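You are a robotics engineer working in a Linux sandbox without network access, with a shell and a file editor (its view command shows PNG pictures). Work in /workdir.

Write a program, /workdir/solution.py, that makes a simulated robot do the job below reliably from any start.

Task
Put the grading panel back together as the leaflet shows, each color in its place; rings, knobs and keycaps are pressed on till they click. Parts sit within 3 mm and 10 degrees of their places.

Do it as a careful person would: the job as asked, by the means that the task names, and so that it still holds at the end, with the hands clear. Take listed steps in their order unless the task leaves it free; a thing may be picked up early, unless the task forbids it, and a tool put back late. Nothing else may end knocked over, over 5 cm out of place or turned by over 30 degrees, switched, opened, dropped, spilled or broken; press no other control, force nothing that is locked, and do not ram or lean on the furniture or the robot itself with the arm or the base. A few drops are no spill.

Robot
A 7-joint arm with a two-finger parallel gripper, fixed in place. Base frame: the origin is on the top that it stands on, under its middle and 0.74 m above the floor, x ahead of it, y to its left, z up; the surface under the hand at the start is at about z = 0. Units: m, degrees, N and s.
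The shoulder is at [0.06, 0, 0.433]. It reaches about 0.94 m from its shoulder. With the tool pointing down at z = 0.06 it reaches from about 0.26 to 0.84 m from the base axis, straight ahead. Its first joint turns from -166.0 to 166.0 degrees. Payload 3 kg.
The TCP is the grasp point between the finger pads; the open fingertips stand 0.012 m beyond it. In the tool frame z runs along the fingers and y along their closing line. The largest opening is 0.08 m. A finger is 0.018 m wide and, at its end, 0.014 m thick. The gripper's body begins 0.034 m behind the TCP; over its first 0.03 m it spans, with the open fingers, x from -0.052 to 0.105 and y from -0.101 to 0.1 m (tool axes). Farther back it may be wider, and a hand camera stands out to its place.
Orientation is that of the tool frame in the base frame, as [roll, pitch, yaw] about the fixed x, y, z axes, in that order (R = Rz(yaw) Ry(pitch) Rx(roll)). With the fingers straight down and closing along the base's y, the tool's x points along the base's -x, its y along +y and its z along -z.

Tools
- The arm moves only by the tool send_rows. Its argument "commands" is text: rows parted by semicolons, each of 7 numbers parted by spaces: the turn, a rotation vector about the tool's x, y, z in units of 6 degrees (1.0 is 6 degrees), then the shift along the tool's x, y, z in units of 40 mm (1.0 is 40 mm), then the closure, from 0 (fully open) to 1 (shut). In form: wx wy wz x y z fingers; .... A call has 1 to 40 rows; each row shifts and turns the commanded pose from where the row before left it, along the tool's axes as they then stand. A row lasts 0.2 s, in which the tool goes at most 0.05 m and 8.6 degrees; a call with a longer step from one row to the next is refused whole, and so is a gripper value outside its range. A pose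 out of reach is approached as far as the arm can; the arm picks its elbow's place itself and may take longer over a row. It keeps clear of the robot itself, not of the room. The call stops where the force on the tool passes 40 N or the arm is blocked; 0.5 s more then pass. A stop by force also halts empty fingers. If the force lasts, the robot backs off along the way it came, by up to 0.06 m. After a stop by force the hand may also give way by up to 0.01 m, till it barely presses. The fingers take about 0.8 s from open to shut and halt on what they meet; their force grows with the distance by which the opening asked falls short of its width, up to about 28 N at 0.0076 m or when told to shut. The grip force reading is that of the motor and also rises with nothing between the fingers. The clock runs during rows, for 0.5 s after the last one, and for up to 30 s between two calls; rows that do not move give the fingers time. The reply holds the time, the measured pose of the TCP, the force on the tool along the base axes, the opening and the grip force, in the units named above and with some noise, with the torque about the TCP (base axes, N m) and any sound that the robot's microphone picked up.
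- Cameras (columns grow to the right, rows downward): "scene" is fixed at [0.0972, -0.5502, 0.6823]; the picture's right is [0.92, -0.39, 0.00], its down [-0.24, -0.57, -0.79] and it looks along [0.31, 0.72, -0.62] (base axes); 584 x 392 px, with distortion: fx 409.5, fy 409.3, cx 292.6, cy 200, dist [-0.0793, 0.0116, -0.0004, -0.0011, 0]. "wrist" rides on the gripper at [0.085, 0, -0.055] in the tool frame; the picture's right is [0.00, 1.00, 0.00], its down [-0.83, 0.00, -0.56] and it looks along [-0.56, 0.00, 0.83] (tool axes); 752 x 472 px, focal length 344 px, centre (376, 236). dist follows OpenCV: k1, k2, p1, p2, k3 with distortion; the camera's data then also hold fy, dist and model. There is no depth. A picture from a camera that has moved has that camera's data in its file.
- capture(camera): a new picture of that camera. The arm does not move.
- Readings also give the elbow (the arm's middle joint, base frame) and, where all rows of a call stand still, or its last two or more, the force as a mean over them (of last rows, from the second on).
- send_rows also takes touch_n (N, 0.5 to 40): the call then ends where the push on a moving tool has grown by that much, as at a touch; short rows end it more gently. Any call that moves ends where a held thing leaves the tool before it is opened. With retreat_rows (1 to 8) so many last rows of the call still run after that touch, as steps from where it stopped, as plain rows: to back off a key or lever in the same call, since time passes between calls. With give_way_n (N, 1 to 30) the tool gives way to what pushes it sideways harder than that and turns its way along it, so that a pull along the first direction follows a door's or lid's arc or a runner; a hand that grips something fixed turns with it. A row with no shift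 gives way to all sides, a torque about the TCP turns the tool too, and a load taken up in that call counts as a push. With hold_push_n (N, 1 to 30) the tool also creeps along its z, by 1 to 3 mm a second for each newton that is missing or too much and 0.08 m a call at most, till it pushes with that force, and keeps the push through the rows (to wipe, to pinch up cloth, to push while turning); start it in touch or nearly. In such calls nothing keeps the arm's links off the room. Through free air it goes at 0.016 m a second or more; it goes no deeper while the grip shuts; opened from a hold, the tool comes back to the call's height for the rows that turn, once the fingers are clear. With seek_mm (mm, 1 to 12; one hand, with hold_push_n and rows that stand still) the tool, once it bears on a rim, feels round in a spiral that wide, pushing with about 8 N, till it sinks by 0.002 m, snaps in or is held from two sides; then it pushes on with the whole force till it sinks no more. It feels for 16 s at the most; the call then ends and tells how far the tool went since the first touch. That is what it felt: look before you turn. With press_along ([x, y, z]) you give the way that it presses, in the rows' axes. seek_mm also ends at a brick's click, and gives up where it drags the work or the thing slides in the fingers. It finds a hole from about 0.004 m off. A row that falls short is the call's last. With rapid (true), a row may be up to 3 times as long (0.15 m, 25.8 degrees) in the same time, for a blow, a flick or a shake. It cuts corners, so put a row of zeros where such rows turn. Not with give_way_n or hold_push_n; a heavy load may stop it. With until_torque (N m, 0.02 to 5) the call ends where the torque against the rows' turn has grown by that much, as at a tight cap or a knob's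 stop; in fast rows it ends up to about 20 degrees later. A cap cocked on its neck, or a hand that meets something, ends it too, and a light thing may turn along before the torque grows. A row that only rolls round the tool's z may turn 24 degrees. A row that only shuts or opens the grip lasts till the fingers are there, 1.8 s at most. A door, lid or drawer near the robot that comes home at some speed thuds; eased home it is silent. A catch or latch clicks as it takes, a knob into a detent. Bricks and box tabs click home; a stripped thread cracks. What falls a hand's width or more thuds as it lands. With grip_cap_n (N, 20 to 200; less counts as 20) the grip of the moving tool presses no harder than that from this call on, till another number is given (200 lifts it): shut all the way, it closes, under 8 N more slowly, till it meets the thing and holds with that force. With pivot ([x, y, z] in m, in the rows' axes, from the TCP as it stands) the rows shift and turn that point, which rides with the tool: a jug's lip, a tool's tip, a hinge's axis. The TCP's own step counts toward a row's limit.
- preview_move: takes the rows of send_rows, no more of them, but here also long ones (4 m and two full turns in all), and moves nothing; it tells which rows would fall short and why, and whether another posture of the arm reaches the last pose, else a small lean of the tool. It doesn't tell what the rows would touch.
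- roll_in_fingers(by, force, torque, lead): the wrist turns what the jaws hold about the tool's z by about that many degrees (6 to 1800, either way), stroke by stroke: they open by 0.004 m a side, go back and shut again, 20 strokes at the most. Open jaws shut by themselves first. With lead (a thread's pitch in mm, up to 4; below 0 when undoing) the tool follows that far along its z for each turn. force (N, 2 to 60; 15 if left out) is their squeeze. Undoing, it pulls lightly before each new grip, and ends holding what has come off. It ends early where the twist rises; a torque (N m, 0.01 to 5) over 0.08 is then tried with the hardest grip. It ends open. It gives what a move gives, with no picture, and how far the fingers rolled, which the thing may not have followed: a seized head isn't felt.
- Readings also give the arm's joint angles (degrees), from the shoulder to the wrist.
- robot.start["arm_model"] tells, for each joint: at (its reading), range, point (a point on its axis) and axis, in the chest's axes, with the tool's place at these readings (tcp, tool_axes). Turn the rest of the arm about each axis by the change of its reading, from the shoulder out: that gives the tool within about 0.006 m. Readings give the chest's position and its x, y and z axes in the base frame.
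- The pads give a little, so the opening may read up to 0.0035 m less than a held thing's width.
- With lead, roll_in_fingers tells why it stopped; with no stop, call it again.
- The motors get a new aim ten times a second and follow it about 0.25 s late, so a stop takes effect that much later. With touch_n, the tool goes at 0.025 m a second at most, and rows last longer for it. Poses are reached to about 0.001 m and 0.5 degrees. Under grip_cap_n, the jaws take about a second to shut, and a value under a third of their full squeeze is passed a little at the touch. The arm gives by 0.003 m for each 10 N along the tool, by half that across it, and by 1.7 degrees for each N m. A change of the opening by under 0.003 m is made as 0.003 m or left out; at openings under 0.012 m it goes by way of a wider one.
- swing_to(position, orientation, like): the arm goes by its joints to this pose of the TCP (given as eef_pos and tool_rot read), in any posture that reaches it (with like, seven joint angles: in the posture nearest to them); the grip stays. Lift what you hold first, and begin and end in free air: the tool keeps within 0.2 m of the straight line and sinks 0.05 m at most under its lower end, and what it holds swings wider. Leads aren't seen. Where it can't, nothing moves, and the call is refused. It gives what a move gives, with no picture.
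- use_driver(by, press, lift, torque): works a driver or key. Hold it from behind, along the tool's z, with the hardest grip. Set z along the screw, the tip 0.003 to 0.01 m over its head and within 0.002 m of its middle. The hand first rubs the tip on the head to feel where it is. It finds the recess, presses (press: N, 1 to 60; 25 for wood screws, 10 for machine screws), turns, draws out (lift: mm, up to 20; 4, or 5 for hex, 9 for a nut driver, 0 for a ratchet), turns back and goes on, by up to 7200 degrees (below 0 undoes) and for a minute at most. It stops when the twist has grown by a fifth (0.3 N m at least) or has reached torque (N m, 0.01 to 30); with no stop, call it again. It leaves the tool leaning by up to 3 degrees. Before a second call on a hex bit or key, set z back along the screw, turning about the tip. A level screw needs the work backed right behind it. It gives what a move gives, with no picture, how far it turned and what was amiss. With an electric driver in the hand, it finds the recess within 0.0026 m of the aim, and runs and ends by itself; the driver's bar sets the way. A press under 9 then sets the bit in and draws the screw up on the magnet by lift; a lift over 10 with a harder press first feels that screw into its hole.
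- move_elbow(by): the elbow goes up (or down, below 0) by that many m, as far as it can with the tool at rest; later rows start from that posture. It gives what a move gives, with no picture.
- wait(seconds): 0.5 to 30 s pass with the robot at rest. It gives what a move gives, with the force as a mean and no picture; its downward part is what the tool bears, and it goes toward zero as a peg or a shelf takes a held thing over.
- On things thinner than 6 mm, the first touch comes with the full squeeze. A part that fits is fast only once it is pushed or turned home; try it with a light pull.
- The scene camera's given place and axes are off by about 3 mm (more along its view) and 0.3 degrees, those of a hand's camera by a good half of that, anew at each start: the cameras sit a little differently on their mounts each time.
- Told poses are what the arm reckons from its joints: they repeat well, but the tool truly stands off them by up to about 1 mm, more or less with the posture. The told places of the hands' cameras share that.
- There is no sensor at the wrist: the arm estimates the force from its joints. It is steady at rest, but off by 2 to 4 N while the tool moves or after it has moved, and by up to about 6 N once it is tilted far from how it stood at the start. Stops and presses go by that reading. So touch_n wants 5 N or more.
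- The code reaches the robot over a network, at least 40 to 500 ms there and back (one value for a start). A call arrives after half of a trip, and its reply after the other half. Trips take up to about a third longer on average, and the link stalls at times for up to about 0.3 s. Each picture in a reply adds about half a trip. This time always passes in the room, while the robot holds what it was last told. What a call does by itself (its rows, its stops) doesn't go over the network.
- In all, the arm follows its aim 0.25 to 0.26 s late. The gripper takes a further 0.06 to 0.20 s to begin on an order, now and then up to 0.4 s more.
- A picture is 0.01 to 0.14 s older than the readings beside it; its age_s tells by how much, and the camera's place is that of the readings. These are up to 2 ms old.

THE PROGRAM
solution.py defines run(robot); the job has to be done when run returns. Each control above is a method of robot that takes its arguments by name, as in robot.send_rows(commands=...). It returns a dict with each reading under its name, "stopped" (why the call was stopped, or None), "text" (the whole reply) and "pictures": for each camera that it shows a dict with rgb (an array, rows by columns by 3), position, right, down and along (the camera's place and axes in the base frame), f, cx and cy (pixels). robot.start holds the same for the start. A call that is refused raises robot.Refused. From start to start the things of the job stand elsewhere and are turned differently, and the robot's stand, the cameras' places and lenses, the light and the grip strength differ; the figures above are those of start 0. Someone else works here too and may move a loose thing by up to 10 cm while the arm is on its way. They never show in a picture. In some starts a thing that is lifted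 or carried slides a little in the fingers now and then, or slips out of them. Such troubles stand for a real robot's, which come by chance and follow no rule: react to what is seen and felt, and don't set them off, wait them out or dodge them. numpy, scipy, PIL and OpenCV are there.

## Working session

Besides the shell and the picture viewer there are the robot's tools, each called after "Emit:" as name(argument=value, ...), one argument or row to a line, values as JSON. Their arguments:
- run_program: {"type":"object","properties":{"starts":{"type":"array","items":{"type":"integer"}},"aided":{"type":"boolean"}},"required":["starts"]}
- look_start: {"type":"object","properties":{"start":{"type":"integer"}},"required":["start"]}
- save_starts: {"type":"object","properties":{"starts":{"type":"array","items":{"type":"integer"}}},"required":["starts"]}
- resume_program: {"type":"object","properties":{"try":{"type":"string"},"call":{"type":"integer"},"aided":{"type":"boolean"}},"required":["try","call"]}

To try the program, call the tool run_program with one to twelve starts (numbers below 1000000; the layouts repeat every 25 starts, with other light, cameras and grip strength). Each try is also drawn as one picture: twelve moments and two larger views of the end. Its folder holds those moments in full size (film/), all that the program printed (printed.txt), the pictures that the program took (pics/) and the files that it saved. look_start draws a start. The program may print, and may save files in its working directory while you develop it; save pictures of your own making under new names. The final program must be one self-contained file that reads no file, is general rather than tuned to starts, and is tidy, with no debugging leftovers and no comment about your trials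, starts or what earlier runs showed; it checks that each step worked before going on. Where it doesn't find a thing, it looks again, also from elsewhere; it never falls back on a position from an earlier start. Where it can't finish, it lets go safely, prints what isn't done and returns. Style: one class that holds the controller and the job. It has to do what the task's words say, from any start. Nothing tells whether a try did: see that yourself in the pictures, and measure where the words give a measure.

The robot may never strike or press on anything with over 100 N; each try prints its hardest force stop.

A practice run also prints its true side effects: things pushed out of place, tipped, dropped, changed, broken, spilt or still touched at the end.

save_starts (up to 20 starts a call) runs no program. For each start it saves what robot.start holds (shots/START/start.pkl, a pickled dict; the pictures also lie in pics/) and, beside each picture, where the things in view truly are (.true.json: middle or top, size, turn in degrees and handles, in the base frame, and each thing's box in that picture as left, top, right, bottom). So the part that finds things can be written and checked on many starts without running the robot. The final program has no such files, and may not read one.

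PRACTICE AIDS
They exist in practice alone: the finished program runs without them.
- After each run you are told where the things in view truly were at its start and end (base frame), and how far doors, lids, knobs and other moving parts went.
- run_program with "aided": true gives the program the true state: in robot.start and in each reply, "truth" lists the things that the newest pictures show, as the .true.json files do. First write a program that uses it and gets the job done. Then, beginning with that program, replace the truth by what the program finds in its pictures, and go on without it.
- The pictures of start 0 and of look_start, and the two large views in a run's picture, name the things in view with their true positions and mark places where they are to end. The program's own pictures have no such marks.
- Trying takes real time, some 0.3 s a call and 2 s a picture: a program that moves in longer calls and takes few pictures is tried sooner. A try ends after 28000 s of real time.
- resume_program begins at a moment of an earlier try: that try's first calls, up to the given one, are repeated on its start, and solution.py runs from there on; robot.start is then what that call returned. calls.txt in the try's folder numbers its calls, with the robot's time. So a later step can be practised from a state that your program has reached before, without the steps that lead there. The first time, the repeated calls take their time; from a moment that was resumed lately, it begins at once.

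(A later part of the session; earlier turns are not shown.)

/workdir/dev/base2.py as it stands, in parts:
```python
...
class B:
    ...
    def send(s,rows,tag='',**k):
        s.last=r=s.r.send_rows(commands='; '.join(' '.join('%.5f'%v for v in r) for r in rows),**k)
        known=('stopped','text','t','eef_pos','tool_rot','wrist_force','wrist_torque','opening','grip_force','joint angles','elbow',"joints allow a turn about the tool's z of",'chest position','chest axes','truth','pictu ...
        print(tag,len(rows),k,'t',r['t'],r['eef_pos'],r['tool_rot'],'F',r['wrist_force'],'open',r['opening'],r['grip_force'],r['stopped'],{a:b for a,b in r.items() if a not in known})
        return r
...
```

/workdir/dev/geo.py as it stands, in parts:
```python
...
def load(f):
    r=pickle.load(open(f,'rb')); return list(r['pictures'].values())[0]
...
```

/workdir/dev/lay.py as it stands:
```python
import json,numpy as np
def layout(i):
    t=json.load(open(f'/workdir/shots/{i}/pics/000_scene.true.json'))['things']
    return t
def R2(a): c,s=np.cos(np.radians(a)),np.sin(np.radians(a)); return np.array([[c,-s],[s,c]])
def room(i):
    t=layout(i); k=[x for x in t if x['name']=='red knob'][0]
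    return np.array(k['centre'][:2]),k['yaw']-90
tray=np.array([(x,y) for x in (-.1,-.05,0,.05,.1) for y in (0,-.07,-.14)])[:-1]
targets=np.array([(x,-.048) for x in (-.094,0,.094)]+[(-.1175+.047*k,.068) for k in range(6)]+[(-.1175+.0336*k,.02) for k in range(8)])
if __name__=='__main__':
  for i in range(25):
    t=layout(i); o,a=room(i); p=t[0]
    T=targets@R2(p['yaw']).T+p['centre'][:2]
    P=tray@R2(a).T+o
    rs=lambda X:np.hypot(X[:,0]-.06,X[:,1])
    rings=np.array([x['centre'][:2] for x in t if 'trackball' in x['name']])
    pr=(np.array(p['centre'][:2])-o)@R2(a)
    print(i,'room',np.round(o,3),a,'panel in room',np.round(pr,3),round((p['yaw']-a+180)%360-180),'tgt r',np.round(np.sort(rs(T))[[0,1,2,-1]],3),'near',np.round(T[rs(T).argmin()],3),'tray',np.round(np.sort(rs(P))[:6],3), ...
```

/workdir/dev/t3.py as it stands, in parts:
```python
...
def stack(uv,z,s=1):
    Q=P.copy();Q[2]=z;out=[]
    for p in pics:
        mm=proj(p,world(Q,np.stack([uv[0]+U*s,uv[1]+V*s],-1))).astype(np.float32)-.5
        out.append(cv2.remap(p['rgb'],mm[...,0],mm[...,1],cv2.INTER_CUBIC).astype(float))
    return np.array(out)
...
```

```bash
cd /workdir; grep LEAN runs/008*/printed.txt | cut -c1-170; python3 - <<'E'
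import sys;sys.path.insert(0,'dev')
from geo import *
a=load('runs/008_start10/s50.pkl')['rgb'][100:260,230:470];b=load('runs/008_start10/s-25.pkl')['rgb'][140:300,230:470]
cv2.imwrite('dev/a.jpg',cv2.resize(np.hstack([a,b]),None,fx=3,fy=3,interpolation=cv2.INTER_CUBIC)[...,::-1])
E
```

```text
LEAN 0 28 {'touch_n': 5} t 13.1 [0.4195, -0.0601, 0.0126] [-180.0, 0.0, -180.0] F [0.7, -0.4, -1.0] open 0.0198 0.0 stopped in row 24: the force on the tool changed by as
LEAN 30 28 {'touch_n': 5} t 21.4 [0.4205, -0.0598, 0.0153] [179.9, -29.9, -179.9] F [1.4, -0.6, 0.0] open 0.0198 0.0 stopped in row 22: the force on the tool changed by a
LEAN 40 28 {'touch_n': 5} t 29.3 [0.4205, -0.0601, 0.0152] [179.9, -40.0, -179.9] F [1.6, -1.1, 1.6] open 0.0198 0.2 stopped in row 22: the force on the tool changed by a
LEAN 50 28 {'touch_n': 5} t 37.3 [0.4193, -0.0597, 0.0149] [180.0, -50.2, 179.9] F [1.6, -1.2, 0.6] open 0.0198 0.1 stopped in row 23: the force on the tool changed by as
LEAN 60 28 {'touch_n': 5} t 44.7 [0.4208, -0.0597, 0.0226] [-179.8, -59.8, 179.7] F [0.8, -1.0, -1.1] open 0.0198 0.1 stopped in row 18: the force on the tool changed by 
LEAN 70 28 {'touch_n': 5} t 50.8 [0.4188, -0.06, 0.0339] [-179.8, -70.1, 179.9] F [2.5, -1.0, -1.1] open 0.0198 0.0 stopped in row 13: the force on the tool changed by as
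LEAN -15 28 {'touch_n': 5} t 60.8 [0.5802, -0.0592, 0.0148] [-180.0, 15.1, 180.0] F [-0.6, -0.6, 0.9] open 0.0198 0.1 stopped in row 23: the force on the tool changed by 
LEAN -25 28 {'touch_n': 5} t 69.1 [0.5807, -0.0602, 0.0155] [179.9, 25.0, -179.8] F [-0.3, -1.0, -1.2] open 0.0198 0.1 stopped in row 22: the force on the tool changed by
LEAN -35 40 {'touch_n': 5} t 74.1 [0.5799, -0.0607, 0.0729] [179.9, 30.4, 179.8] F [1.4, -1.9, -2.1] open 0.0198 0.0 None {'out of reach, approached as far as the arm can
    b.move([b.cp[0],-0.06,0.055]); b.move([b.cp[0],-0.06,0.0],touch_n=5,step=.002,tag='LEAN %d'%lean)
```

```bash
cd /workdir; python3 - <<'E'
import sys;sys.path.insert(0,'dev')
from geo import *
R='runs/007_start0/'
def crop(f,x,y,h,s):
    im=load(f)['rgb']; im=cv2.copyMakeBorder(im,200,200,200,200,0)[y-h+200:y+h+200,x-h+200:x+h+200]
    return (255*(cv2.resize(im,(s,s),interpolation=cv2.INTER_CUBIC)/255.)**.75).astype(np.uint8)
a=[crop(R+'knob0_g.pkl',376,385,70,460),crop(R+'key0_g.pkl',376,385,70,460),crop(R+'ring_t.pkl',376,360,125,460),crop(R+'key1_g.pkl',376,385,70,460)]
b=[crop(R+'knob1_h.pkl',585,130,60,460),crop(R+'knob1_h.pkl',372,125,60,460),crop(R+'knob1_h.pkl',540,245,50,460),crop(R+'ring_h.pkl',376,240,90,460)]
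cv2.imwrite('dev/a.jpg',np.vstack([np.hstack(a),np.hstack(b)])[...,::-1])
E
```

```text
(no output)
```

View /workdir/dev/a.jpg

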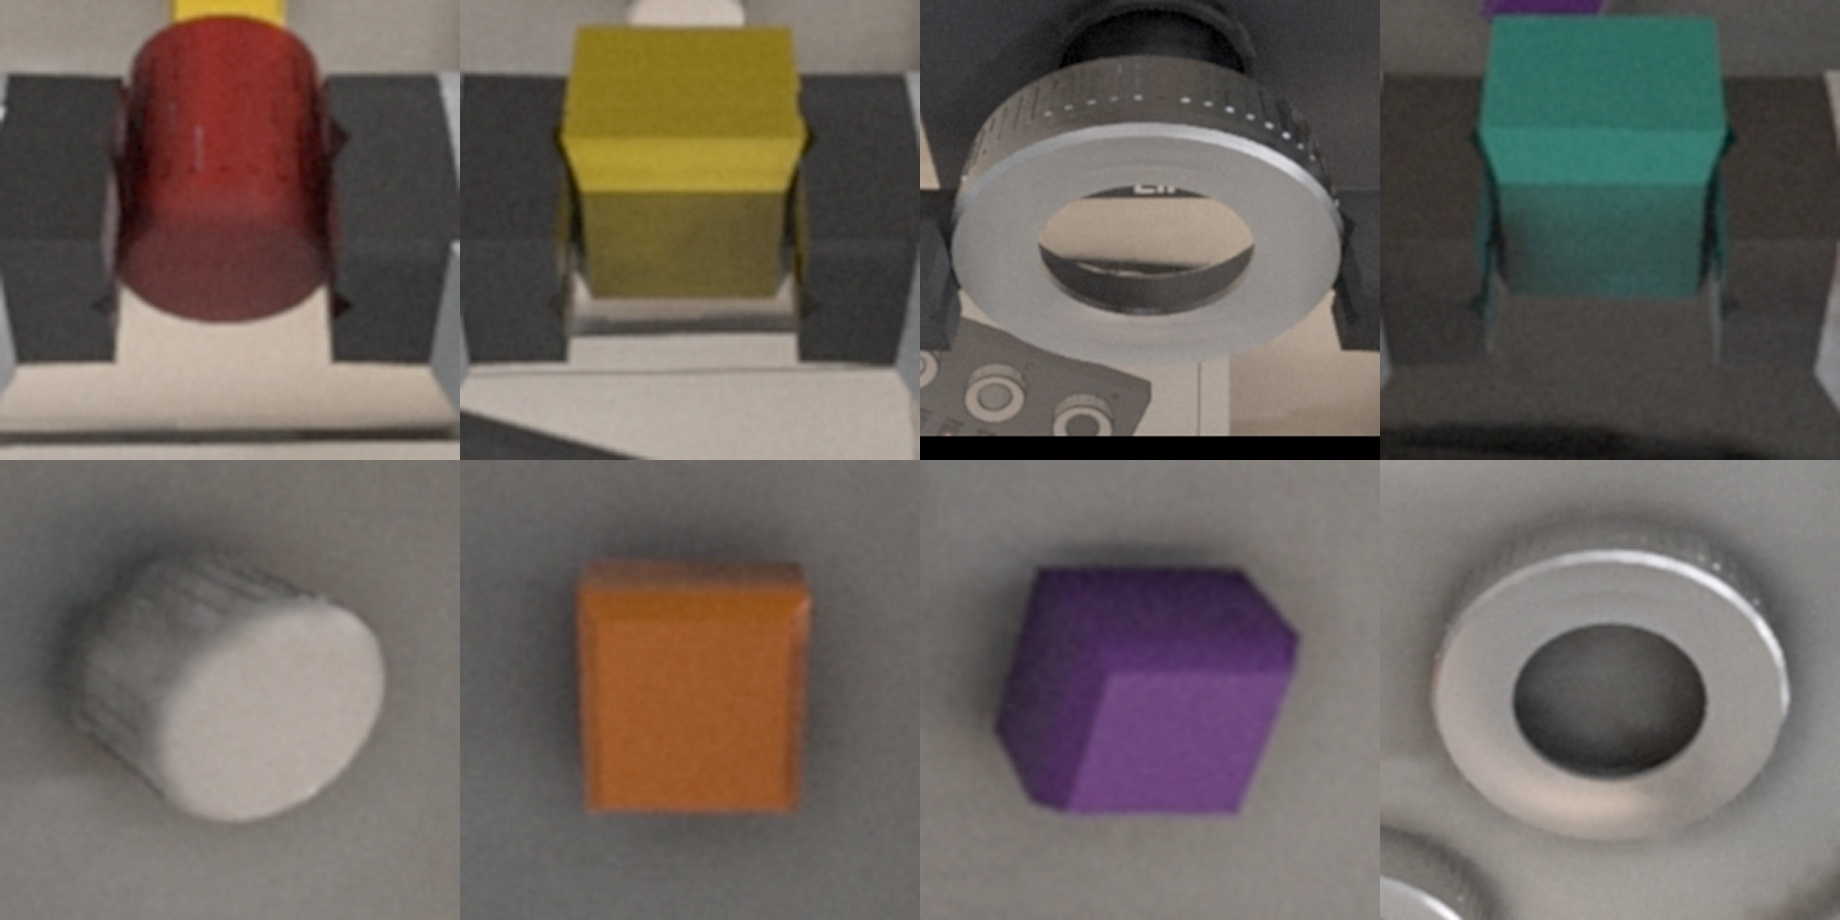

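```bash
mkdir -p /workdir/src; cd /workdir/src; cat > a_head.py <<'E'
"""Reassembles the grading panel in the order of its leaflet.

The hand camera finds the panel by its print and calibrates itself on it. Each part is
then found by its outline and colour, gripped (with a leaning hand where the arm's own
stand or its reach demand that), set on its seat and pressed till it clicks.
Lengths are in m, angles in degrees, forces in N.
"""
from types import SimpleNamespace as Record

import cv2
import numpy as np
from scipy.optimize import least_squares
from scipy.spatial.transform import Rotation

UP = np.array([0.0, 0.0, 1.0])

# The parts. profile: (half width, height over the foot) from the foot up; tips: how far
# over the foot the fingertips grip; seated: height of the foot on the panel; entry: how
# far over that the part meets its post.
KINDS = {
    "ball": Record(width=0.034, height=0.034, tips=0.0125, seated=0.012, entry=0.018, profile=None),
    "ring": Record(width=0.058, height=0.014, tips=0.0035, seated=0.026, entry=0.005,
                   profile=[(0.029, 0.0), (0.029, 0.0128), (0.028, 0.014)]),
    "knob": Record(width=0.018, height=0.019, tips=0.005, seated=0.0285, entry=0.0095,
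                   profile=[(0.009, 0.0), (0.009, 0.0178), (0.0083, 0.019)]),
    "keycap": Record(width=0.019, height=0.015, tips=0.003, seated=0.0295, entry=0.005,
                     profile=[(0.0094, 0.0), (0.0094, 0.010), (0.0079, 0.015)]),
}
RING_BORE = 0.0155
HUES = {"knob": {"red": 0, "green": 112, "blue": 226},
        "keycap": {"orange": 23, "yellow": 50, "teal": 172, "purple": 278}}
PAINT = {"black": (45, 45, 48), "grey": (115, 115, 120), "white": (205, 200, 195),
         "silver": (170, 170, 170), "red": (165, 45, 40), "green": (60, 125, 50),
         "blue": (45, 65, 150), "yellow": (185, 155, 45), "teal": (45, 135, 125),
         "orange": (185, 90, 40), "purple": (105, 55, 135), "panel": (65, 65, 68)}

# The panel in its own frame: u along the rows, v from the trackballs toward the knobs.
PANEL_HALF = np.array([0.145, 0.090])
PANEL_TOP = 0.026
TRAY_FLOOR = 0.004
KNOBS = ["red", "green", "blue", "white", "white", "white"]
KEYS = ["yellow", "yellow", "teal", "teal", "orange", "orange", "purple", "purple"]
WELL_UV = [(0.092 * (i - 1), -0.047) for i in range(3)]
KNOB_UV = [(0.0459 * (i - 2.5), 0.06705) for i in range(6)]
KEY_UV = [(0.03296 * (i - 3.5), 0.0201) for i in range(8)]
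# The leaflet's steps, each a list of (kind, colour, place).
LEAFLET = [
    [("ball", colour, uv) for colour, uv in zip(["black", "grey", "white"], WELL_UV)],
    [("ring", "silver", uv) for uv in WELL_UV],
    [("knob", KNOBS[i], KNOB_UV[i]) for i in range(0, 3)],
    [("knob", KNOBS[i], KNOB_UV[i]) for i in range(3, 6)],
    [("keycap", KEYS[i], KEY_UV[i]) for i in range(0, 4)],
    [("keycap", KEYS[i], KEY_UV[i]) for i in range(4, 8)],
]
# The marks printed on the panel, as (form, colour, place).
MARKS = ([("circle", colour, uv) for colour, uv in zip(KNOBS, KNOB_UV)]
         + [("bar", colour, (u, 0.00715)) for colour, (u, _) in zip(KEYS, KEY_UV)]
         + [(form, "white", (0.0919 * i - 0.1101, -0.0822))
            for i, form in enumerate(["loop", "loop", "dot"])])
# What stands on a bare seat, as (half width, top).
POSTS = {"ball": (0.021, 0.030), "knob": (0.0035, 0.038), "keycap": (0.0045, 0.034)}

# The robot: its shoulder axis, the plate that it stands on, and boxes round the hand in
# the tool frame, each as its lowest and highest corner.
SHOULDER = np.array([0.06, 0.0])
PLATE = ((-0.2, -0.125, 0.07), (0.15, 0.225, 0.10))
HAND = [((-0.022, -0.101, -0.100), (0.022, 0.101, -0.034)),
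        ((-0.052, -0.022, -0.100), (-0.022, 0.022, -0.047)),
        ((0.066, -0.018, -0.075), (0.100, 0.018, -0.043))]
# One finger, with y counted outward from its pad.
FINGER = [((-0.009, 0.0, -0.006), (0.009, 0.014, 0.012)),
          ((-0.010, 0.006, -0.020), (0.010, 0.021, -0.006)),
          ((-0.0105, 0.010, -0.036), (0.0105, 0.027, -0.020))]
CAMERA_PITCH = 34.3


def turn(axis, degrees):
    return Rotation.from_rotvec(np.radians(degrees) * np.asarray(axis, float)).as_matrix()


def unit(vectors):
    return vectors / (np.linalg.norm(vectors, axis=-1, keepdims=True) + 1e-12)


def wrap(angle, period=360.0):
    return (angle + period / 2) % period - period / 2


def heading(degrees):
    return np.array([np.cos(np.radians(degrees)), np.sin(np.radians(degrees)), 0.0])


def polar(point):
    """Distance and bearing of a point from the shoulder axis."""
    x, y = np.asarray(point)[:2] - SHOULDER
    return np.hypot(x, y), np.degrees(np.arctan2(y, x))


def tool_pose(position, yaw, lean=0.0):
    """A pose with the camera's side facing yaw and the fingers leaning toward that side."""
    axes = turn(UP, yaw) @ np.diag([1.0, -1.0, -1.0]) @ turn((0, 1, 0), lean)
    return Record(position=np.array(position, float), yaw=yaw, lean=lean, axes=axes)


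def shifted(pose, by):
    return tool_pose(pose.position + by, pose.yaw, pose.lean)


def box_points(box, spacing=1.0):
    """Points on the surface of a box."""
    ticks = [np.linspace(a, b, 2 + int((b - a) / spacing)) for a, b in zip(*box)]
    points = np.stack(np.meshgrid(*ticks), -1).reshape(-1, 3)
    return points[(np.isclose(points, box[0]) | np.isclose(points, box[1])).any(1)]


def finger_points(opening, side, spacing=1.0):
    points = np.vstack([box_points(box, spacing) for box in FINGER])
    return (points + (0, opening / 2, 0)) * (1, side, 1)


def rim(half, z, square=False, count=32):
    """A level circle or square round the z axis."""
    angles = np.arange(count) * 2 * np.pi / count
    xy = np.stack([np.cos(angles), np.sin(angles)], 1)
    if square:
        xy /= np.abs(xy).max(1, keepdims=True)
    return np.c_[half * xy, np.full(count, z)]


def project(view, points):
    """Pixel indices of points in the base frame."""
    local = (points - view.origin) @ view.axes
    return view.centre + view.focal * local[..., :2] / np.maximum(local[..., 2:], 1e-3)


def on_level(view, pixels, z):
    """Where the rays through these pixels meet the height z."""
    flat = (np.asarray(pixels, float) - view.centre) / view.focal
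    rays = np.concatenate([flat, np.ones_like(flat[..., :1])], -1) @ view.axes.T
    return view.origin + rays * (z - view.origin[2]) / np.minimum(rays[..., 2:], -1e-3)


def sample(image, pixels):
    """Values of an image at a 2-D array of pixels; zero outside of it."""
    return cv2.remap(image, np.clip(pixels, -1e4, 1e4).astype(np.float32), None, cv2.INTER_LINEAR)


def vertex(before, middle, after):
    """Offset of the peak of a parabola through three samples."""
    return np.clip(0.5 * (before - after) / np.minimum(before - 2 * middle + after, -1e-9), -1, 1)


def tones(rgb):
    """Log brightness and two colour axes."""
    mix = np.array([[1 / 3, 1 / 3, 1 / 3], [0.9, -0.9, 0.0], [0.45, 0.45, -0.9]], np.float32)
    return np.log(np.asarray(rgb, np.float32) + 25) @ mix.T


E
cat > c_see.py <<'E'
    # ---------------------------------------------------------------- pictures

    def make_view(self, picture):
        """Wraps a picture of the hand camera together with the tool's pose in it."""
        rgb = np.ascontiguousarray(picture["rgb"], np.uint8)
        told = Rotation.from_matrix(np.stack(
            [picture[key] for key in ("right", "down", "along")], 1)).as_matrix()
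        view = Record(rgb=rgb, told_origin=np.array(picture["position"], float), told_axes=told,
                      focal=picture["f"], centre=np.array([picture["cx"], picture["cy"]]) - 0.5,
                      tones=cv2.GaussianBlur(tones(rgb), (0, 0), 0.8),
                      free=np.ones(rgb.shape[:2], np.float32))
        view.tool_axes = told @ self.mount_axes.T
        view.tool = view.told_origin - view.tool_axes @ self.mount_place
        self.correct(view, self.mount_error)
        for side in (-1, 1):
            self.blank(view, view.free, finger_points(self.state["opening"], side)
                       @ view.tool_axes.T + view.tool)
        return view

    @staticmethod
    def correct(view, error):
        """Moves the camera by an error of its mount, given in mm and degrees."""
        view.origin = view.told_origin + view.told_axes @ error[:3] / 1000
        view.axes = view.told_axes @ turn(error[3:], 1.0)

    @staticmethod
    def blank(view, mask, points):
        """Clears the pixels that a convex body covers."""
        if ((points - view.origin) @ view.axes[:, 2]).min() > 0.01:
            hull = cv2.convexHull(np.round(project(view, points)).astype(np.int32))
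            cv2.fillConvexPoly(mask, hull, 0)
            cv2.polylines(mask, [hull], True, 0, 3)

    # ---------------------------------------------------------------- the panel

    @staticmethod
    def on_panel(panel, uv, height=PANEL_TOP):
        """Base-frame points of a panel (x, y, z of its foot, yaw), from places on it."""
        uv = np.asarray(uv, float)
        return (panel[:3] + uv[..., :1] * heading(panel[3]) + uv[..., 1:] * heading(panel[3] + 90)
                + height * UP)

    def panel_uv(self, points):
        return ((points - self.panel[:3]) @ turn(UP, self.panel[3]))[..., :2]

    def seated_part(self, seat, panel=None):
        """The part of a seat as it stands once it is home."""
        panel = self.panel if panel is None else panel
        kind = KINDS[seat.kind]
        return Record(kind=seat.kind, colour=seat.colour, axes=turn(UP, panel[3]),
                      centre=self.on_panel(panel, seat.uv, kind.seated + kind.height / 2))

    @staticmethod
    def mark_pattern(form, u, v):
        """Where a mark has ink, and the surroundings that it is matched in."""
        radius = np.hypot(u, v)
        if form == "circle":
            return abs(radius - 0.0115) < 0.0013, abs(radius - 0.0116) < 0.0027
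        if form == "bar":
            return (abs(u) < 0.0093) & (abs(v) < 0.0014), (abs(u) < 0.012) & (abs(v) < 0.0028)
        return (radius < 0.0035) & (radius > (0.0023 if form == "loop" else -1)), radius < 0.005

    def panel_drawing(self, pitch):
        """The panel from above in its present state, with a strip of table round it."""
        half = PANEL_HALF + 0.012
        u, v = np.meshgrid(*[np.arange(-h, h, 0.001) + 0.0005 for h in half])
        image = np.full(u.shape + (3,), 130, np.float32)
        image[(abs(u) < PANEL_HALF[0]) & (abs(v) < PANEL_HALF[1])] = PAINT["panel"]
        for form, colour, (mu, mv) in MARKS:
            image[self.mark_pattern(form, u - mu, v - mv)[0]] = PAINT[colour]
            if form != "loop" and mv > 0:
                lower = 0.019 if form == "circle" else 0.005
                image[(abs(u - mu) < 0.009) & (abs(v - mv + lower) < 0.002)] = 125
        for seat in sorted(self.seats, key=lambda seat: seat.kind != "ring"):
            radius = np.hypot(u - seat.uv[0], v - seat.uv[1])
            if seat.done:
                image[radius < KINDS[seat.kind].width / 2] = PAINT[seat.colour]
            elif seat.kind != "ring":
                image[radius < (0.018 if seat.kind == "ball" else 0.004)] = (
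                    35 if seat.kind == "ball" else 170)
        size = tuple(int(n) for n in np.round(2 * half / pitch))
        return tones(cv2.resize(image, size, interpolation=cv2.INTER_AREA))

    def match_drawing(self, view, middle, span, yaws, pitch):
        """The best (score, panel pose) for each yaw, in a square round middle."""
        drawing = cv2.GaussianBlur(self.panel_drawing(pitch), (0, 0), 0.8)
        image = cv2.GaussianBlur(view.tones, (0, 0), pitch / 0.0025)
        mean = image.mean((0, 1))
        image = (image - mean) * view.free[..., None]
        ticks = np.arange(-span, span, pitch) + pitch / 2
        grid = np.stack(np.meshgrid(ticks, ticks), -1)
        found = []
        for yaw in yaws:
            frame = np.array([middle[0], middle[1], 0.0, yaw])
            flat = sample(image, project(view, self.on_panel(frame, grid)))
            flat[::2, ::2] += 0.05
            _, score, _, corner = cv2.minMaxLoc(cv2.matchTemplate(flat, drawing, cv2.TM_CCOEFF_NORMED))
            uv = (np.array(corner) + np.array(drawing.shape[1::-1]) / 2) * pitch - span
            found.append((score, np.r_[self.on_panel(frame, uv, 0.0), yaw]))
        return sorted(found, key=lambda item: -item[0])

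    def search_panel(self, view):
        """Looks for the panel anywhere in a picture; true if its print was found."""
        middle = on_level(view, view.centre, PANEL_TOP)
        tried = []
        for _, rough in self.match_drawing(view, middle, 0.56, range(0, 360, 5), 0.004):
            if any(abs(wrap(rough[3] - yaw)) < 12 for yaw in tried):
                continue
            tried.append(rough[3])
            _, guess = self.match_drawing(view, rough, 0.19, rough[3] + np.arange(-5, 6), 0.0015)[0]
            if self.track_panel(view, guess, needed=5):
                return True
            if len(tried) == 4:
                break
        return False

    def match_marks(self, view, panel, reach):
        """The places of the visible marks on the panel and their pixels."""
        free = view.free.copy()
        for seat in self.seats:
            if seat.done:
                self.blank(view, free, self.body(self.seated_part(seat, panel)))
            elif seat.kind in ("knob", "keycap"):
                half, top = POSTS[seat.kind]
                post = np.vstack([rim(half, PANEL_TOP), rim(half, top)])
                self.blank(view, free, post + self.on_panel(panel, seat.uv, 0.0))
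        if self.held:
            self.blank(view, free, self.body(self.carried(view.tool, view.tool_axes)))
        pitch = 0.0004
        margin = int(reach / pitch)
        places, pixels = [], []
        for form, colour, uv in MARKS:
            half = {"circle": 37, "bar": 31}.get(form, 13) + margin
            ticks = np.arange(-half, half + 1) * pitch
            grid = np.stack(np.meshgrid(ticks, ticks), -1)
            inner = (slice(margin, -margin),) * 2
            lookup = project(view, self.on_panel(panel, grid + uv))
            ink, around = self.mark_pattern(form, *np.moveaxis(grid[inner], -1, 0))
            mask = around & (sample(free, lookup[inner]) > 0.99)
            if mask.sum() < (0.45 if form == "circle" else 0.85) * around.sum():
                continue
            patch = sample(view.tones, lookup) @ (tones(PAINT[colour]) - tones(PAINT["panel"]))
            pixel = np.linalg.norm(self.on_panel(panel, uv) - view.origin) / view.focal
            pattern = cv2.GaussianBlur(ink.astype(np.float32), (0, 0), max(1.0, pixel / pitch))
            scores = np.nan_to_num(cv2.matchTemplate(
                patch, pattern, cv2.TM_CCOEFF_NORMED, mask=mask.astype(np.float32)), posinf=0.0)
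            _, score, _, (i, j) = cv2.minMaxLoc(scores)
            if 0.72 < score <= 1.0 and 0 < min(i, j) and max(i, j) < 2 * margin:
                shift = np.array([i + vertex(*scores[j, i - 1:i + 2]),
                                  j + vertex(*scores[j - 1:j + 2, i])]) - margin
                places.append(uv)
                pixels.append(project(view, self.on_panel(panel, uv + shift * pitch)))
        return np.reshape(places, (-1, 2)), np.reshape(pixels, (-1, 2))

    def track_panel(self, view, guess=None, needed=3):
        """Refines the panel's pose from its marks; true if enough of them agree."""
        panel = self.panel if guess is None else guess
        scale = np.array([0.001, 0.001, 0.001, 0.5])
        for reach in (0.006, 0.002):
            places, pixels = self.match_marks(view, panel, reach)
            if len(places) < needed:
                return False

            def misses(step, start=panel, places=places, pixels=pixels):
                pose = start + step * scale
                seen = project(view, self.on_panel(pose, places)) - pixels
                return np.r_[seen.ravel(), 0.02 * step, 300 * pose[2]]

            fit = least_squares(misses, np.zeros(4), loss="soft_l1", f_scale=0.4)
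            panel = panel + fit.x * scale
        agreeing = np.linalg.norm(fit.fun[:pixels.size].reshape(-1, 2), axis=1) < 1.5
        if agreeing.sum() < max(needed, 0.6 * len(places)):
            return False
        self.panel = panel
        return True

    def fit_mount(self, sightings):
        """Solves for the error of the camera's mount from (view, places, pixels) of the marks.

        Returns the typical miss in pixels of each view.
        """
        scale = np.array([0.001, 0.001, 0.001, 1.0])
        weights = np.array([0, 0, 0.3, 0, 0.1, 0.1, 0.1, 1, 1, 1])

        def misses(x):
            for view, places, pixels in sightings:
                self.correct(view, x[4:])
                yield project(view, self.on_panel(x[:4] * scale, places)) - pixels

        fit = least_squares(lambda x: np.r_[np.vstack(list(misses(x))).ravel(), weights * x],
                            np.r_[self.panel / scale, self.mount_error], loss="soft_l1", f_scale=0.4)
        self.panel, self.mount_error = fit.x[:4] * scale, fit.x[4:]
        return [np.median(np.linalg.norm(miss, axis=1)) for miss in misses(fit.x)]

    # ---------------------------------------------------------------- the parts

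    @staticmethod
    def body(part):
        """Points whose convex hull is the part."""
        kind = KINDS[part.kind]
        radius = kind.width / 2
        profile = kind.profile or [(radius * np.sin(a), radius * (1 - np.cos(a)))
                                   for a in np.linspace(0.2, np.pi - 0.2, 9)]
        points = [rim(half, z - kind.height / 2, part.kind == "keycap") for half, z in profile]
        return np.vstack(points) @ part.axes.T + part.centre

    def outline(self, view, part):
        """Points on the edges that a part shows, and the outward normals of their images."""
        kind = KINDS[part.kind]
        loops = []
        if part.kind == "ball":
            sight = part.centre - view.origin
            share = kind.width / 2 / np.linalg.norm(sight)
            across = unit(np.cross(sight, view.axes[:, 0]))
            frame = np.stack([across, np.cross(unit(sight), across), unit(sight)])
            loops.append(part.centre + rim(np.sqrt(1 - share ** 2), -share) @ frame * kind.width / 2)
        else:
            upright = (view.origin - part.centre) @ part.axes[:, 2] > kind.height
            pale = part.colour in ("white", "silver")
            if not (pale and upright):
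                points = self.body(part)
                hull = cv2.convexHull(project(view, points).astype(np.float32), returnPoints=False)
                loops.append(points[hull[:, 0]])
            else:
                half, z = kind.profile[-1]
                tops = [rim(half + 0.0004, z - 0.0004 - kind.height / 2)]
                tops += [rim(RING_BORE, kind.height / 2)] * (part.kind == "ring")
                loops += [top @ part.axes.T + part.centre for top in tops]
        points, normals = [], []
        for loop in loops:
            loop = np.vstack([loop, loop[:1]])
            arc = np.r_[0, np.cumsum(np.linalg.norm(np.diff(project(view, loop), axis=0), axis=1))]
            spots = [np.stack([np.interp((np.arange(40) + at) / 40 * arc[-1], arc, coordinate)
                               for coordinate in loop.T], 1) for at in (0.2, 0.5, 0.8)]
            before, pixels, after = (project(view, spot) for spot in spots)
            normal = unit((after - before)[:, ::-1] * (1, -1))
            points.append(spots[1])
            normals.append(normal * np.sign(np.sum(normal * (pixels - pixels.mean(0)))))
        return np.vstack(points), np.vstack(normals)

    def find_edges(self, view, part, reach):
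        """For each visible outline point, the offset and strength of the edge beside it."""
        points, normals = self.outline(view, part)
        pixels = project(view, points)
        shown = sample(view.free, pixels[None])[0] > 0.99
        steps = np.arange(-2 * reach - 2, 2 * reach + 3) / 2
        lines = pixels[:, None] + steps[:, None] * normals[:, None]
        along = (normals[:, ::-1] * (1, -1))[:, None]
        profiles = sum(sample(view.tones, lines + k * along) for k in (-1, 0, 1)) / 3
        slopes = profiles[:, 2:] - profiles[:, :-2]
        coloured = part.colour in HUES.get(part.kind, ())
        strength = np.linalg.norm(slopes * ((0.3, 1, 1) if coloured else (1, 1, 1)), axis=2)
        peaks = (strength[:, 1:-1] >= strength[:, 2:]) & (strength[:, 1:-1] >= strength[:, :-2])
        merit = peaks * strength[:, 1:-1] * np.exp(-0.5 * (steps[2:-2] / reach) ** 2)
        rows, best = np.arange(len(points)), merit.argmax(1) + 1
        offsets = steps[best + 1] + vertex(*(strength[rows, best + k] for k in (-1, 0, 1))) / 2
        found = strength[rows, best] * (merit.max(1) > 0) * shown
        return Record(points=points, normals=normals, offsets=offsets, strength=found, shown=shown)

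    def fit_part(self, view, part, freedoms, reaches=(4, 3, 2, 2)):
        """Fits a part to the edges in a picture.

        A freedom is (shift, turn, spread): what one unit of it does to the part, and by how
        many units it may be off. The result's quality is the share of the outline with an edge.
        """
        part = Record(**vars(part))
        shifts, turns, spreads = (np.array(column, float) for column in zip(*freedoms))
        total = np.zeros(len(freedoms))
        for reach in reaches:
            edges = self.find_edges(view, part, reach)
            motions = shifts[:, None] + np.cross(np.radians(turns)[:, None], edges.points - part.centre)
            moves = project(view, edges.points + motions) - project(view, edges.points)
            slopes = (moves * edges.normals).sum(2).T
            step = np.zeros(len(freedoms))
            for tolerance in (reach, reach / 2, reach / 3):
                weights = (edges.strength / (edges.strength + 0.04)
                           / (1 + ((edges.offsets - slopes @ step) / tolerance) ** 2) ** 2)
                step = np.linalg.solve((slopes.T * weights) @ slopes + np.diag(spreads ** -2.0),
                                       (slopes.T * weights) @ edges.offsets - total / spreads ** 2)
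            total += step
            part.centre = part.centre + step @ shifts
            part.axes = turn(step @ turns, 1.0) @ part.axes
        edges = self.find_edges(view, part, 3)
        slack = max(0.7, 0.0004 * view.focal / np.linalg.norm(part.centre - view.origin))
        support = np.minimum(edges.strength / 0.03, 1) * np.exp(-0.5 * (edges.offsets / slack) ** 2)
        part.shown = edges.shown.mean()
        part.quality = support.sum() / max(edges.shown.sum(), 0.7 * len(support))
        return part

    def fit_loose(self, view, part, reaches=(4, 3, 2, 2)):
        """Fits a part that rests where it is, free to slide and to turn about the vertical."""
        still = np.zeros(3)
        freedoms = [((0.001, 0, 0), still, 20), ((0, 0.001, 0), still, 20)]
        if part.kind == "keycap":
            freedoms.append((still, UP, 30))
        return self.fit_part(view, part, freedoms, reaches)

    def shade(self, view, part):
        """The colour of a part's face and of what lies round it."""
        kind = KINDS[part.kind]
        spread = 0.75 if part.kind == "ring" else 0.5
        lift = 0.0 if part.kind == "ball" else kind.height / 2
        face = part.centre + rim(spread * kind.width / 2, lift)
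        ground = part.centre + rim(kind.width / 2 + 0.018, -kind.height / 2)
        colours = []
        for points in (face, ground):
            pixels = project(view, points)[None]
            shown = sample(view.free, pixels)[0] > 0.99
            values = sample(view.rgb, pixels)[0][shown]
            colours.append(np.median(values, axis=0) if len(values) else np.ones(3))
        return colours

    def name_colour(self, view, part):
        """The colour of a fitted part, or None if no such part has it."""
        face, ground = self.shade(view, part)
        hue, saturation, _ = cv2.cvtColor(np.float32(face)[None, None], cv2.COLOR_RGB2HSV)[0, 0]
        part.lightness = face.mean() / max(ground.mean(), 1.0)
        if saturation > 0.33 and part.kind in HUES:
            hues = {**HUES["knob"], **HUES["keycap"]}
            colour = min(hues, key=lambda name: abs(wrap(hues[name] - hue)))
            return colour if colour in HUES[part.kind] else None
        if part.kind == "ball" and (saturation < 0.33 or part.lightness < 0.5):
            return "black" if part.lightness < 0.55 else "grey" if part.lightness < 1.03 else "white"
        if saturation < 0.33 and part.kind == "ring":
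            return "silver"
        return "white" if part.kind == "knob" and part.lightness > 1.05 else None

    def colour_guesses(self, view, floor):
        """Rough places of coloured knobs and keycaps, from patches of their hues."""
        hsv = cv2.cvtColor(cv2.GaussianBlur(view.rgb, (0, 0), 1).astype(np.float32), cv2.COLOR_RGB2HSV)
        vivid = (hsv[..., 1] > 0.36) & (hsv[..., 2] > 25) & (view.free > 0)
        names = [(kind, colour) for kind in HUES for colour in HUES[kind]]
        nearest = np.argmin([abs(wrap(hsv[..., 0] - HUES[kind][colour])) for kind, colour in names], 0)
        for index, (kind, colour) in enumerate(names):
            mask = cv2.morphologyEx(np.uint8(vivid & (nearest == index)), cv2.MORPH_OPEN, np.ones((3, 3)))
            _, _, stats, middles = cv2.connectedComponentsWithStats(mask)
            for area, pixel in zip(stats[1:, cv2.CC_STAT_AREA], middles[1:]):
                centre = on_level(view, pixel, floor + KINDS[kind].height / 2)
                depth = (centre - view.origin) @ view.axes[:, 2]
                if 0.3 < area / (0.02 * view.focal / depth) ** 2 < 3.0:
                    yield [Record(kind=kind, colour=colour, centre=centre, axes=turn(UP, yaw))
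                           for yaw in ((0, 22, 45, 67) if kind == "keycap" else (0,))]

    def round_guesses(self, view, kind, floor):
        """Rough places of balls, rings or white knobs, from the circles that they show."""
        light = cv2.GaussianBlur(view.tones[..., 0], (0, 0), 1.0)
        slope = cv2.Sobel(light, cv2.CV_32F, 1, 0) / 8 + 1j * cv2.Sobel(light, cv2.CV_32F, 0, 1) / 8
        doubled = slope ** 2 / (abs(slope) ** 2 + 0.012 ** 2) * view.free
        field = np.dstack([doubled.real, doubled.imag]).astype(np.float32)
        shape = KINDS[kind]
        height, width = light.shape
        pixels = np.stack(np.meshgrid(np.arange(0, width, 2), np.arange(0, height, 2)), -1)
        lift = 0.0 if kind == "ball" else shape.height / 2
        centres = on_level(view, pixels, floor + shape.height / 2 + lift)
        sight = centres - view.origin
        axes = [np.array([1.0, 0, 0]), np.array([0, 1.0, 0])]
        if kind == "ball":
            across = unit(np.cross(sight, view.axes[:, 0]))
            axes = [across, np.cross(unit(sight), across)]
        scores = np.zeros(pixels.shape[:2], np.float32)
        radii = [shape.width / 2 - 0.0004] + [RING_BORE] * (kind == "ring")
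        for radius in radii:
            a, b = (np.float32(project(view, centres + radius * axis)
                               - project(view, centres - radius * axis)) / 2 for axis in axes)
            for cos, sin, _ in np.float32(rim(1.0, 0.0, count=16)):
                tangent = b * cos - a * sin
                x, y = tangent[..., 0], tangent[..., 1]
                value = sample(field, np.float32(pixels) + a * cos + b * sin)
                scores -= (value[..., 0] * (x * x - y * y) + value[..., 1] * 2 * x * y) / (x * x + y * y + 1e-6)
        scores *= (np.linalg.norm(sight, axis=2) < 0.7) / (16 * len(radii))
        peaks = (scores == cv2.dilate(scores, np.ones((7, 7)))) & (scores > 0.4)
        colour = {"ball": "grey", "ring": "silver", "knob": "white"}[kind]
        for index in np.argsort(-scores[peaks])[:25]:
            yield [Record(kind=kind, colour=colour, centre=centres[peaks][index] - lift * UP, axes=np.eye(3))]

    def detect(self, view, kinds):
        """The loose parts of these kinds that stand upright in a picture."""
        guesses = [guess for guess in self.colour_guesses(view, TRAY_FLOOR) if guess[0].kind in kinds]
        for kind in kinds:
            if kind != "keycap":
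                guesses += self.round_guesses(view, kind, TRAY_FLOOR)
        parts = []
        for starts in guesses:
            if not self.on_table(starts[0].centre):
                continue
            part = max((self.fit_loose(view, start) for start in starts), key=lambda fit: fit.quality)
            if part.quality > 0.3:
                part.colour = self.name_colour(view, part)
                if part.colour and (part.kind == "ball" or part.colour == starts[0].colour):
                    parts.append(part)
        return parts

    def on_table(self, point):
        """Whether a loose part could rest on the table at this point."""
        if polar(point)[0] > 1.0 or (np.all(point[:2] > np.add(PLATE[0][:2], 0.02))
                                     and np.all(point[:2] < np.subtract(PLATE[1][:2], 0.02))):
            return False
        return self.panel is None or np.any(abs(self.panel_uv(point)) > PANEL_HALF)

E
cd ../dev; cat > off.py <<'E'
import sys,json,pickle,glob,time
import numpy as np,cv2
sys.path.insert(0,'/workdir/dev')
import os
if os.path.exists('/workdir/src/b_init.py'):
    src=''.join(open(f).read() for f in sorted(glob.glob('/workdir/src/?_*.py')))
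else:
    src=open('/workdir/src/a_head.py').read()+'''class PanelJob:
    def __init__(self,robot):
        self.state=robot.start; self.panel=None; self.held=None; self.mount_error=np.zeros(6)
        self.seats=[Record(kind=k,colour=c,uv=uv,done=False) for st in LEAFLET for k,c,uv in st]
        p=robot.start['pictures']['wrist']; R=Rotation.from_euler('xyz',robot.start['tool_rot'],degrees=True).as_matrix()
        self.mount_axes=R.T@Rotation.from_matrix(np.stack([p[k] for k in ('right','down','along')],1)).as_matrix(); self.mount_place=R.T@(p['position']-robot.start['eef_pos'])
'''+open('/workdir/src/c_see.py').read()
open('/tmp/sol_off.py','w').write(src)
exec(compile(src,'/tmp/sol_off.py','exec'))
from lay import *
def job(i): return PanelJob(Record(start=pickle.load(open(f'/workdir/shots/{i}/start.pkl','rb')),Refused=ValueError))
def loadpic(f):
    p=json.load(open(f[:-4]+'.json')); p['rgb']=cv2.imread(f)[...,::-1].copy(); p['position']=np.array(p['position']); return p
TR=[('keycap','purple'),('knob','white'),('keycap','yellow'),('keycap','teal'),('knob','white'),('keycap','orange'),('knob','red'),('keycap','purple'),('knob','green'),('keycap','yellow'),('knob','blue'),('keycap','orange'),('knob','white'),('keycap','teal')]
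def truth(i):
    t=layout(i%25); o,a=room(i%25); g=[x for x in t if x['name']=='green knob']
    if g: d=np.array(g[0]['centre'][:2])-o; a=np.degrees(np.arctan2(d[1],d[0]))+90
    out=[(k,c,q) for (k,c),q in zip(TR,tray@R2(a).T+o)]
    for x in t:
        if x['name']=='trackball ring': out.append(('ring','silver',np.array(x['centre'][:2])))
        elif 'trackball' in x['name']: out.append(('ball',x['name'].split()[0],np.array(x['centre'][:2])))
    return out
def draw(J,view,parts,s=1):
    im=cv2.resize(view.rgb,None,fx=s,fy=s,interpolation=cv2.INTER_CUBIC)
    for p in parts:
        for q in project(view,J.outline(view,p)[0]): cv2.circle(im,tuple(np.round((q+.5)*s-.5).astype(int)),0,(0,255,0),-1)
        q=project(view,p.centre)*s; cv2.putText(im,'%s %.2f'%((p.colour or '?')[:2],getattr(p,'quality',0)),(int(q[0])+8,int(q[1])-8),0,.4,(255,255,0),1)
    return im
def judge(J,view,i,parts,tol=.012):
    T=truth(i); used=set(); good=[];bad=[];miss=[]
    for p in parts:
        m=[k for k,t in enumerate(T) if t[0]==p.kind and np.linalg.norm(t[2]-p.centre[:2])<tol]
        if m: used.add(m[0]); good.append((p,T[m[0]]))
        else: bad.append(p)
    for k,t in enumerate(T):
        px=project(view,np.r_[t[2],.012]+rim(KINDS[t[0]].width/2+.003,0))
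        if k not in used and sample(view.free,px[None]).min()>.99: miss.append(t)
    return good,bad,miss
E
cat > t5.py <<'E'
from off import *
G={};ims=[]
for i in range(25):
    J=job(i); v=J.make_view(J.state['pictures']['wrist']); t=time.time(); ok=J.search_panel(v); t1=time.time()-t
    tp=layout(i)[0]
    vis=sample(v.free,project(v,J.on_panel(np.r_[tp['centre'][:2],0,tp['yaw']],[m[2] for m in MARKS]))[None])[0].sum()
    msg='panel %s vis %d'%(None if not ok else np.round([*(1000*(J.panel[:3]-[*tp['centre'][:2],0])),wrap(J.panel[3]-tp['yaw'])],1),vis)
    J.panel=np.r_[tp['centre'][:2],0,tp['yaw']]
    t=time.time(); parts=J.detect(v,list(KINDS)); good,bad,miss=judge(J,v,i,parts)
    print(i,msg,'%.1f %.1fs'%(t1,time.time()-t),'good',len(good),'wrong',[(p.colour,t[1]) for p,t in good if p.colour!=t[1]],'bad',[(p.kind,p.colour,round(p.quality,2)) for p in bad if p.quality>.55],'miss',[t[:2] for t in miss])
    for p,t in good: G.setdefault(t[:2],[]).append((p.quality,p.lightness))
    ims.append(draw(J,v,parts))
for k,v in G.items(): v=np.array(v); print(k,len(v),np.round(np.percentile(v[:,0],[0,10,50]),2),np.round(np.percentile(v[:,1],[0,50,100]),2))
cv2.imwrite('a.jpg',np.vstack([np.hstack([ims[a],ims[b]]) for a,b in ((3,5),(6,14))])[...,::-1])
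E
python3 t5.py 2>&1 | sed 's/np.float64//g' | cut -c1-330
```

```text
0 panel None vis 1 1.3 0.4s good 1 wrong [] bad [('keycap', 'teal', (0.56)), ('ball', 'black', (0.99)), ('ball', 'white', (0.56)), ('ball', 'white', (0.61)), ('ball', 'white', (0.56)), ('knob', 'white', (0.71)), ('knob', 'white', (0.61)), ('knob', 'white', (0.58)), ('knob', 'white', (0.72)), ('knob', 'white', (0.7)), ('knob', 'w
1 panel [ 2.   0.6 -0.1  0.6] vis 17 0.9 0.3s good 9 wrong [] bad [('keycap', 'orange', (0.64)), ('keycap', 'orange', (0.65)), ('knob', 'white', (0.6))] miss []
2 panel None vis 0 1.3 0.3s good 0 wrong [] bad [('keycap', 'teal', (0.62)), ('ball', 'grey', (0.58)), ('ball', 'grey', (0.61)), ('ball', 'white', (0.64)), ('knob', 'white', (0.58)), ('knob', 'white', (0.61))] miss []
3 panel [ 1.6  0.1  0.8 -0.4] vis 10 0.9 0.3s good 7 wrong [] bad [('keycap', 'yellow', (0.64)), ('knob', 'white', (0.61)), ('knob', 'white', (0.55)), ('knob', 'white', (0.55))] miss []
4 panel None vis 11 1.3 0.2s good 5 wrong [] bad [('knob', 'white', (0.64)), ('knob', 'white', (0.58)), ('knob', 'white', (0.61))] miss []
5 panel [-0.8 -2.5  4.4  0.5] vis 17 1.0 0.4s good 14 wrong [] bad [] miss []
6 panel [ 2.5 -2.8  0.7  0.1] vis 11 0.9 0.4s good 12 wrong [] bad [('knob', 'green', (0.89)), ('knob', 'blue', (0.9))] miss []
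7 panel [-1.  -2.4  0.3 -0.3] vis 17 0.9 0.3s good 6 wrong [] bad [('keycap', 'orange', (0.61)), ('knob', 'white', (0.61)), ('knob', 'white', (0.68))] miss []
8 panel None vis 0 1.3 0.3s good 0 wrong [] bad [('keycap', 'yellow', (0.83)), ('keycap', 'teal', (0.88)), ('ball', 'black', (0.56)), ('ball', 'grey', (0.59)), ('ball', 'grey', (0.61)), ('ball', 'grey', (0.64)), ('ball', 'white', (0.62)), ('ball', 'grey', (0.59)), ('ball', 'black', (0.6)), ('knob', 'white', (0.73)), ('knob', 'wh
9 panel None vis 0 1.3 0.3s good 0 wrong [] bad [('keycap', 'yellow', (0.74)), ('keycap', 'teal', (0.63)), ('ball', 'grey', (0.58)), ('ball', 'grey', (0.58)), ('knob', 'white', (0.71)), ('knob', 'white', (0.77)), ('knob', 'white', (0.67)), ('knob', 'white', (0.56))] miss []
10 panel None vis 14 1.3 0.4s good 14 wrong [] bad [('keycap', 'yellow', (0.59)), ('keycap', 'teal', (0.72)), ('ball', 'grey', (0.59)), ('ball', 'grey', (0.57)), ('knob', 'white', (0.6)), ('knob', 'white', (0.55)), ('knob', 'white', (0.57))] miss [('ball', 'black'), ('ball', 'grey'), ('ball', 'white'), ('ring', 'silver'), ('ring
11 panel [ 1.4  0.4 -1.8 -0.3] vis 17 1.0 0.4s good 13 wrong [] bad [('keycap', 'orange', (0.6)), ('keycap', 'orange', (0.59)), ('ball', 'grey', (0.62)), ('knob', 'white', (0.67))] miss []
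12 panel None vis 5 1.3 0.3s good 7 wrong [] bad [('ball', 'grey', (0.56)), ('ball', 'grey', (0.57))] miss []
13 panel [ 1.2 -2.5 -2.5  0.4] vis 15 0.9 0.3s good 4 wrong [] bad [('ball', 'white', (0.56)), ('ring', 'silver', (0.63)), ('ring', 'silver', (0.58)), ('ring', 'silver', (0.6)), ('ring', 'silver', (0.59)), ('ring', 'silver', (0.55)), ('knob', 'white', (0.57)), ('knob', 'white', (0.63))] miss [('ball', 'grey')]
14 panel None vis 2 1.3 0.3s good 2 wrong [] bad [('knob', 'red', (0.72)), ('knob', 'green', (0.86)), ('knob', 'blue', (0.84)), ('keycap', 'yellow', (0.61)), ('keycap', 'teal', (0.56)), ('knob', 'white', (0.64)), ('knob', 'white', (0.66)), ('knob', 'white', (0.62)), ('knob', 'white', (0.69)), ('knob', 'white', (0.64)), ('knob', 
15 panel None vis 0 1.4 0.3s good 0 wrong [] bad [('knob', 'red', (0.67)), ('knob', 'green', (0.73)), ('knob', 'blue', (0.62)), ('ball', 'black', (0.61)), ('ring', 'silver', (0.62)), ('knob', 'white', (0.66)), ('knob', 'white', (0.66)), ('knob', 'white', (0.58)), ('knob', 'white', (0.6)), ('knob', 'white', (0.69)), ('knob', 'whi
16 panel [-0.5  1.5 -0.6 -0.1] vis 15 1.0 0.3s good 6 wrong [] bad [('knob', 'red', (0.57)), ('keycap', 'orange', (0.58)), ('ball', 'grey', (0.62)), ('knob', 'white', (0.75))] miss []
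17 panel [ 1.8  1.6  0.8 -0.4] vis 17 1.0 0.4s good 15 wrong [] bad [('keycap', 'orange', (0.61))] miss [('ball', 'grey')]
18 panel None vis 14 1.3 0.4s good 13 wrong [] bad [('knob', 'white', (0.57))] miss [('ball', 'black')]
19 panel None vis 0 1.4 0.3s good 0 wrong [] bad [('knob', 'red', (0.89)), ('knob', 'green', (0.91)), ('knob', 'blue', (0.84)), ('keycap', 'teal', (0.62)), ('ball', 'white', (0.55)), ('ball', 'white', (0.57)), ('ball', 'grey', (0.55)), ('knob', 'white', (0.62)), ('knob', 'white', (0.6)), ('knob', 'white', (0.57)), ('knob', 'whit
20 panel None vis 2 1.4 0.3s good 5 wrong [] bad [('ball', 'grey', (0.55)), ('knob', 'white', (0.56)), ('knob', 'white', (0.69)), ('knob', 'white', (0.67)), ('knob', 'white', (0.68))] miss []
21 panel None vis 5 1.3 0.4s good 2 wrong [] bad [('keycap', 'yellow', (0.92)), ('keycap', 'teal', (0.96)), ('ball', 'grey', (0.6)), ('ball', 'grey', (0.61)), ('ball', 'grey', (0.59)), ('ball', 'grey', (0.57)), ('ring', 'silver', (0.57)), ('knob', 'white', (0.6)), ('knob', 'white', (0.61)), ('knob', 'white', (0.63)), ('knob', 'w
22 panel [ 12.2  -0.3   0.5 180. ] vis 14 1.1 0.4s good 7 wrong [] bad [('knob', 'red', (0.92)), ('knob', 'green', (0.9)), ('knob', 'blue', (0.88)), ('keycap', 'teal', (0.6)), ('knob', 'white', (0.8))] miss [('ball', 'grey')]
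23 panel None vis 0 1.3 0.3s good 1 wrong [] bad [('keycap', 'yellow', (0.72)), ('keycap', 'teal', (0.64)), ('ball', 'grey', (0.55)), ('ball', 'grey', (0.63)), ('ball', 'grey', (0.58)), ('ball', 'grey', (0.62)), ('ball', 'grey', (0.56)), ('knob', 'white', (0.73)), ('knob', 'white', (0.74)), ('knob', 'white', (0.75)), ('knob', 'w
24 panel [-0.6  3.3 -1.   0.4] vis 16 1.0 0.3s good 6 wrong [] bad [] miss []
('keycap', 'teal') 19 [0.55 0.6  0.71] [0.83 0.92 1.09]
('knob', 'red') 8 [0.66 0.72 0.8 ] [0.65 0.71 0.83]
('keycap', 'yellow') 10 [0.64 0.66 0.71] [1.03 1.09 1.21]
('ball', 'black') 12 [0.48 0.51 0.56] [0.25 0.32 0.44]
('ball', 'white') 11 [0.8  0.86 0.92] [1.19 1.41 1.63]
('ball', 'grey') 11 [0.39 0.42 0.63] [0.63 0.83 0.92]
('ring', 'silver') 33 [0.35 0.64 0.76] [0.97 1.17 1.68]
('knob', 'white') 16 [0.64 0.81 0.95] [1.31 1.5  1.6 ]
('knob', 'blue') 8 [0.6  0.62 0.69] [0.64 0.7  0.77]
('keycap', 'purple') 11 [0.37 0.68 0.89] [0.68 0.74 0.88]
('keycap', 'orange') 8 [0.31 0.61 0.76] [0.81 0.86 0.93]
('knob', 'green') 2 [0.88 0.88 0.89] [0.63 0.64 0.66]
```

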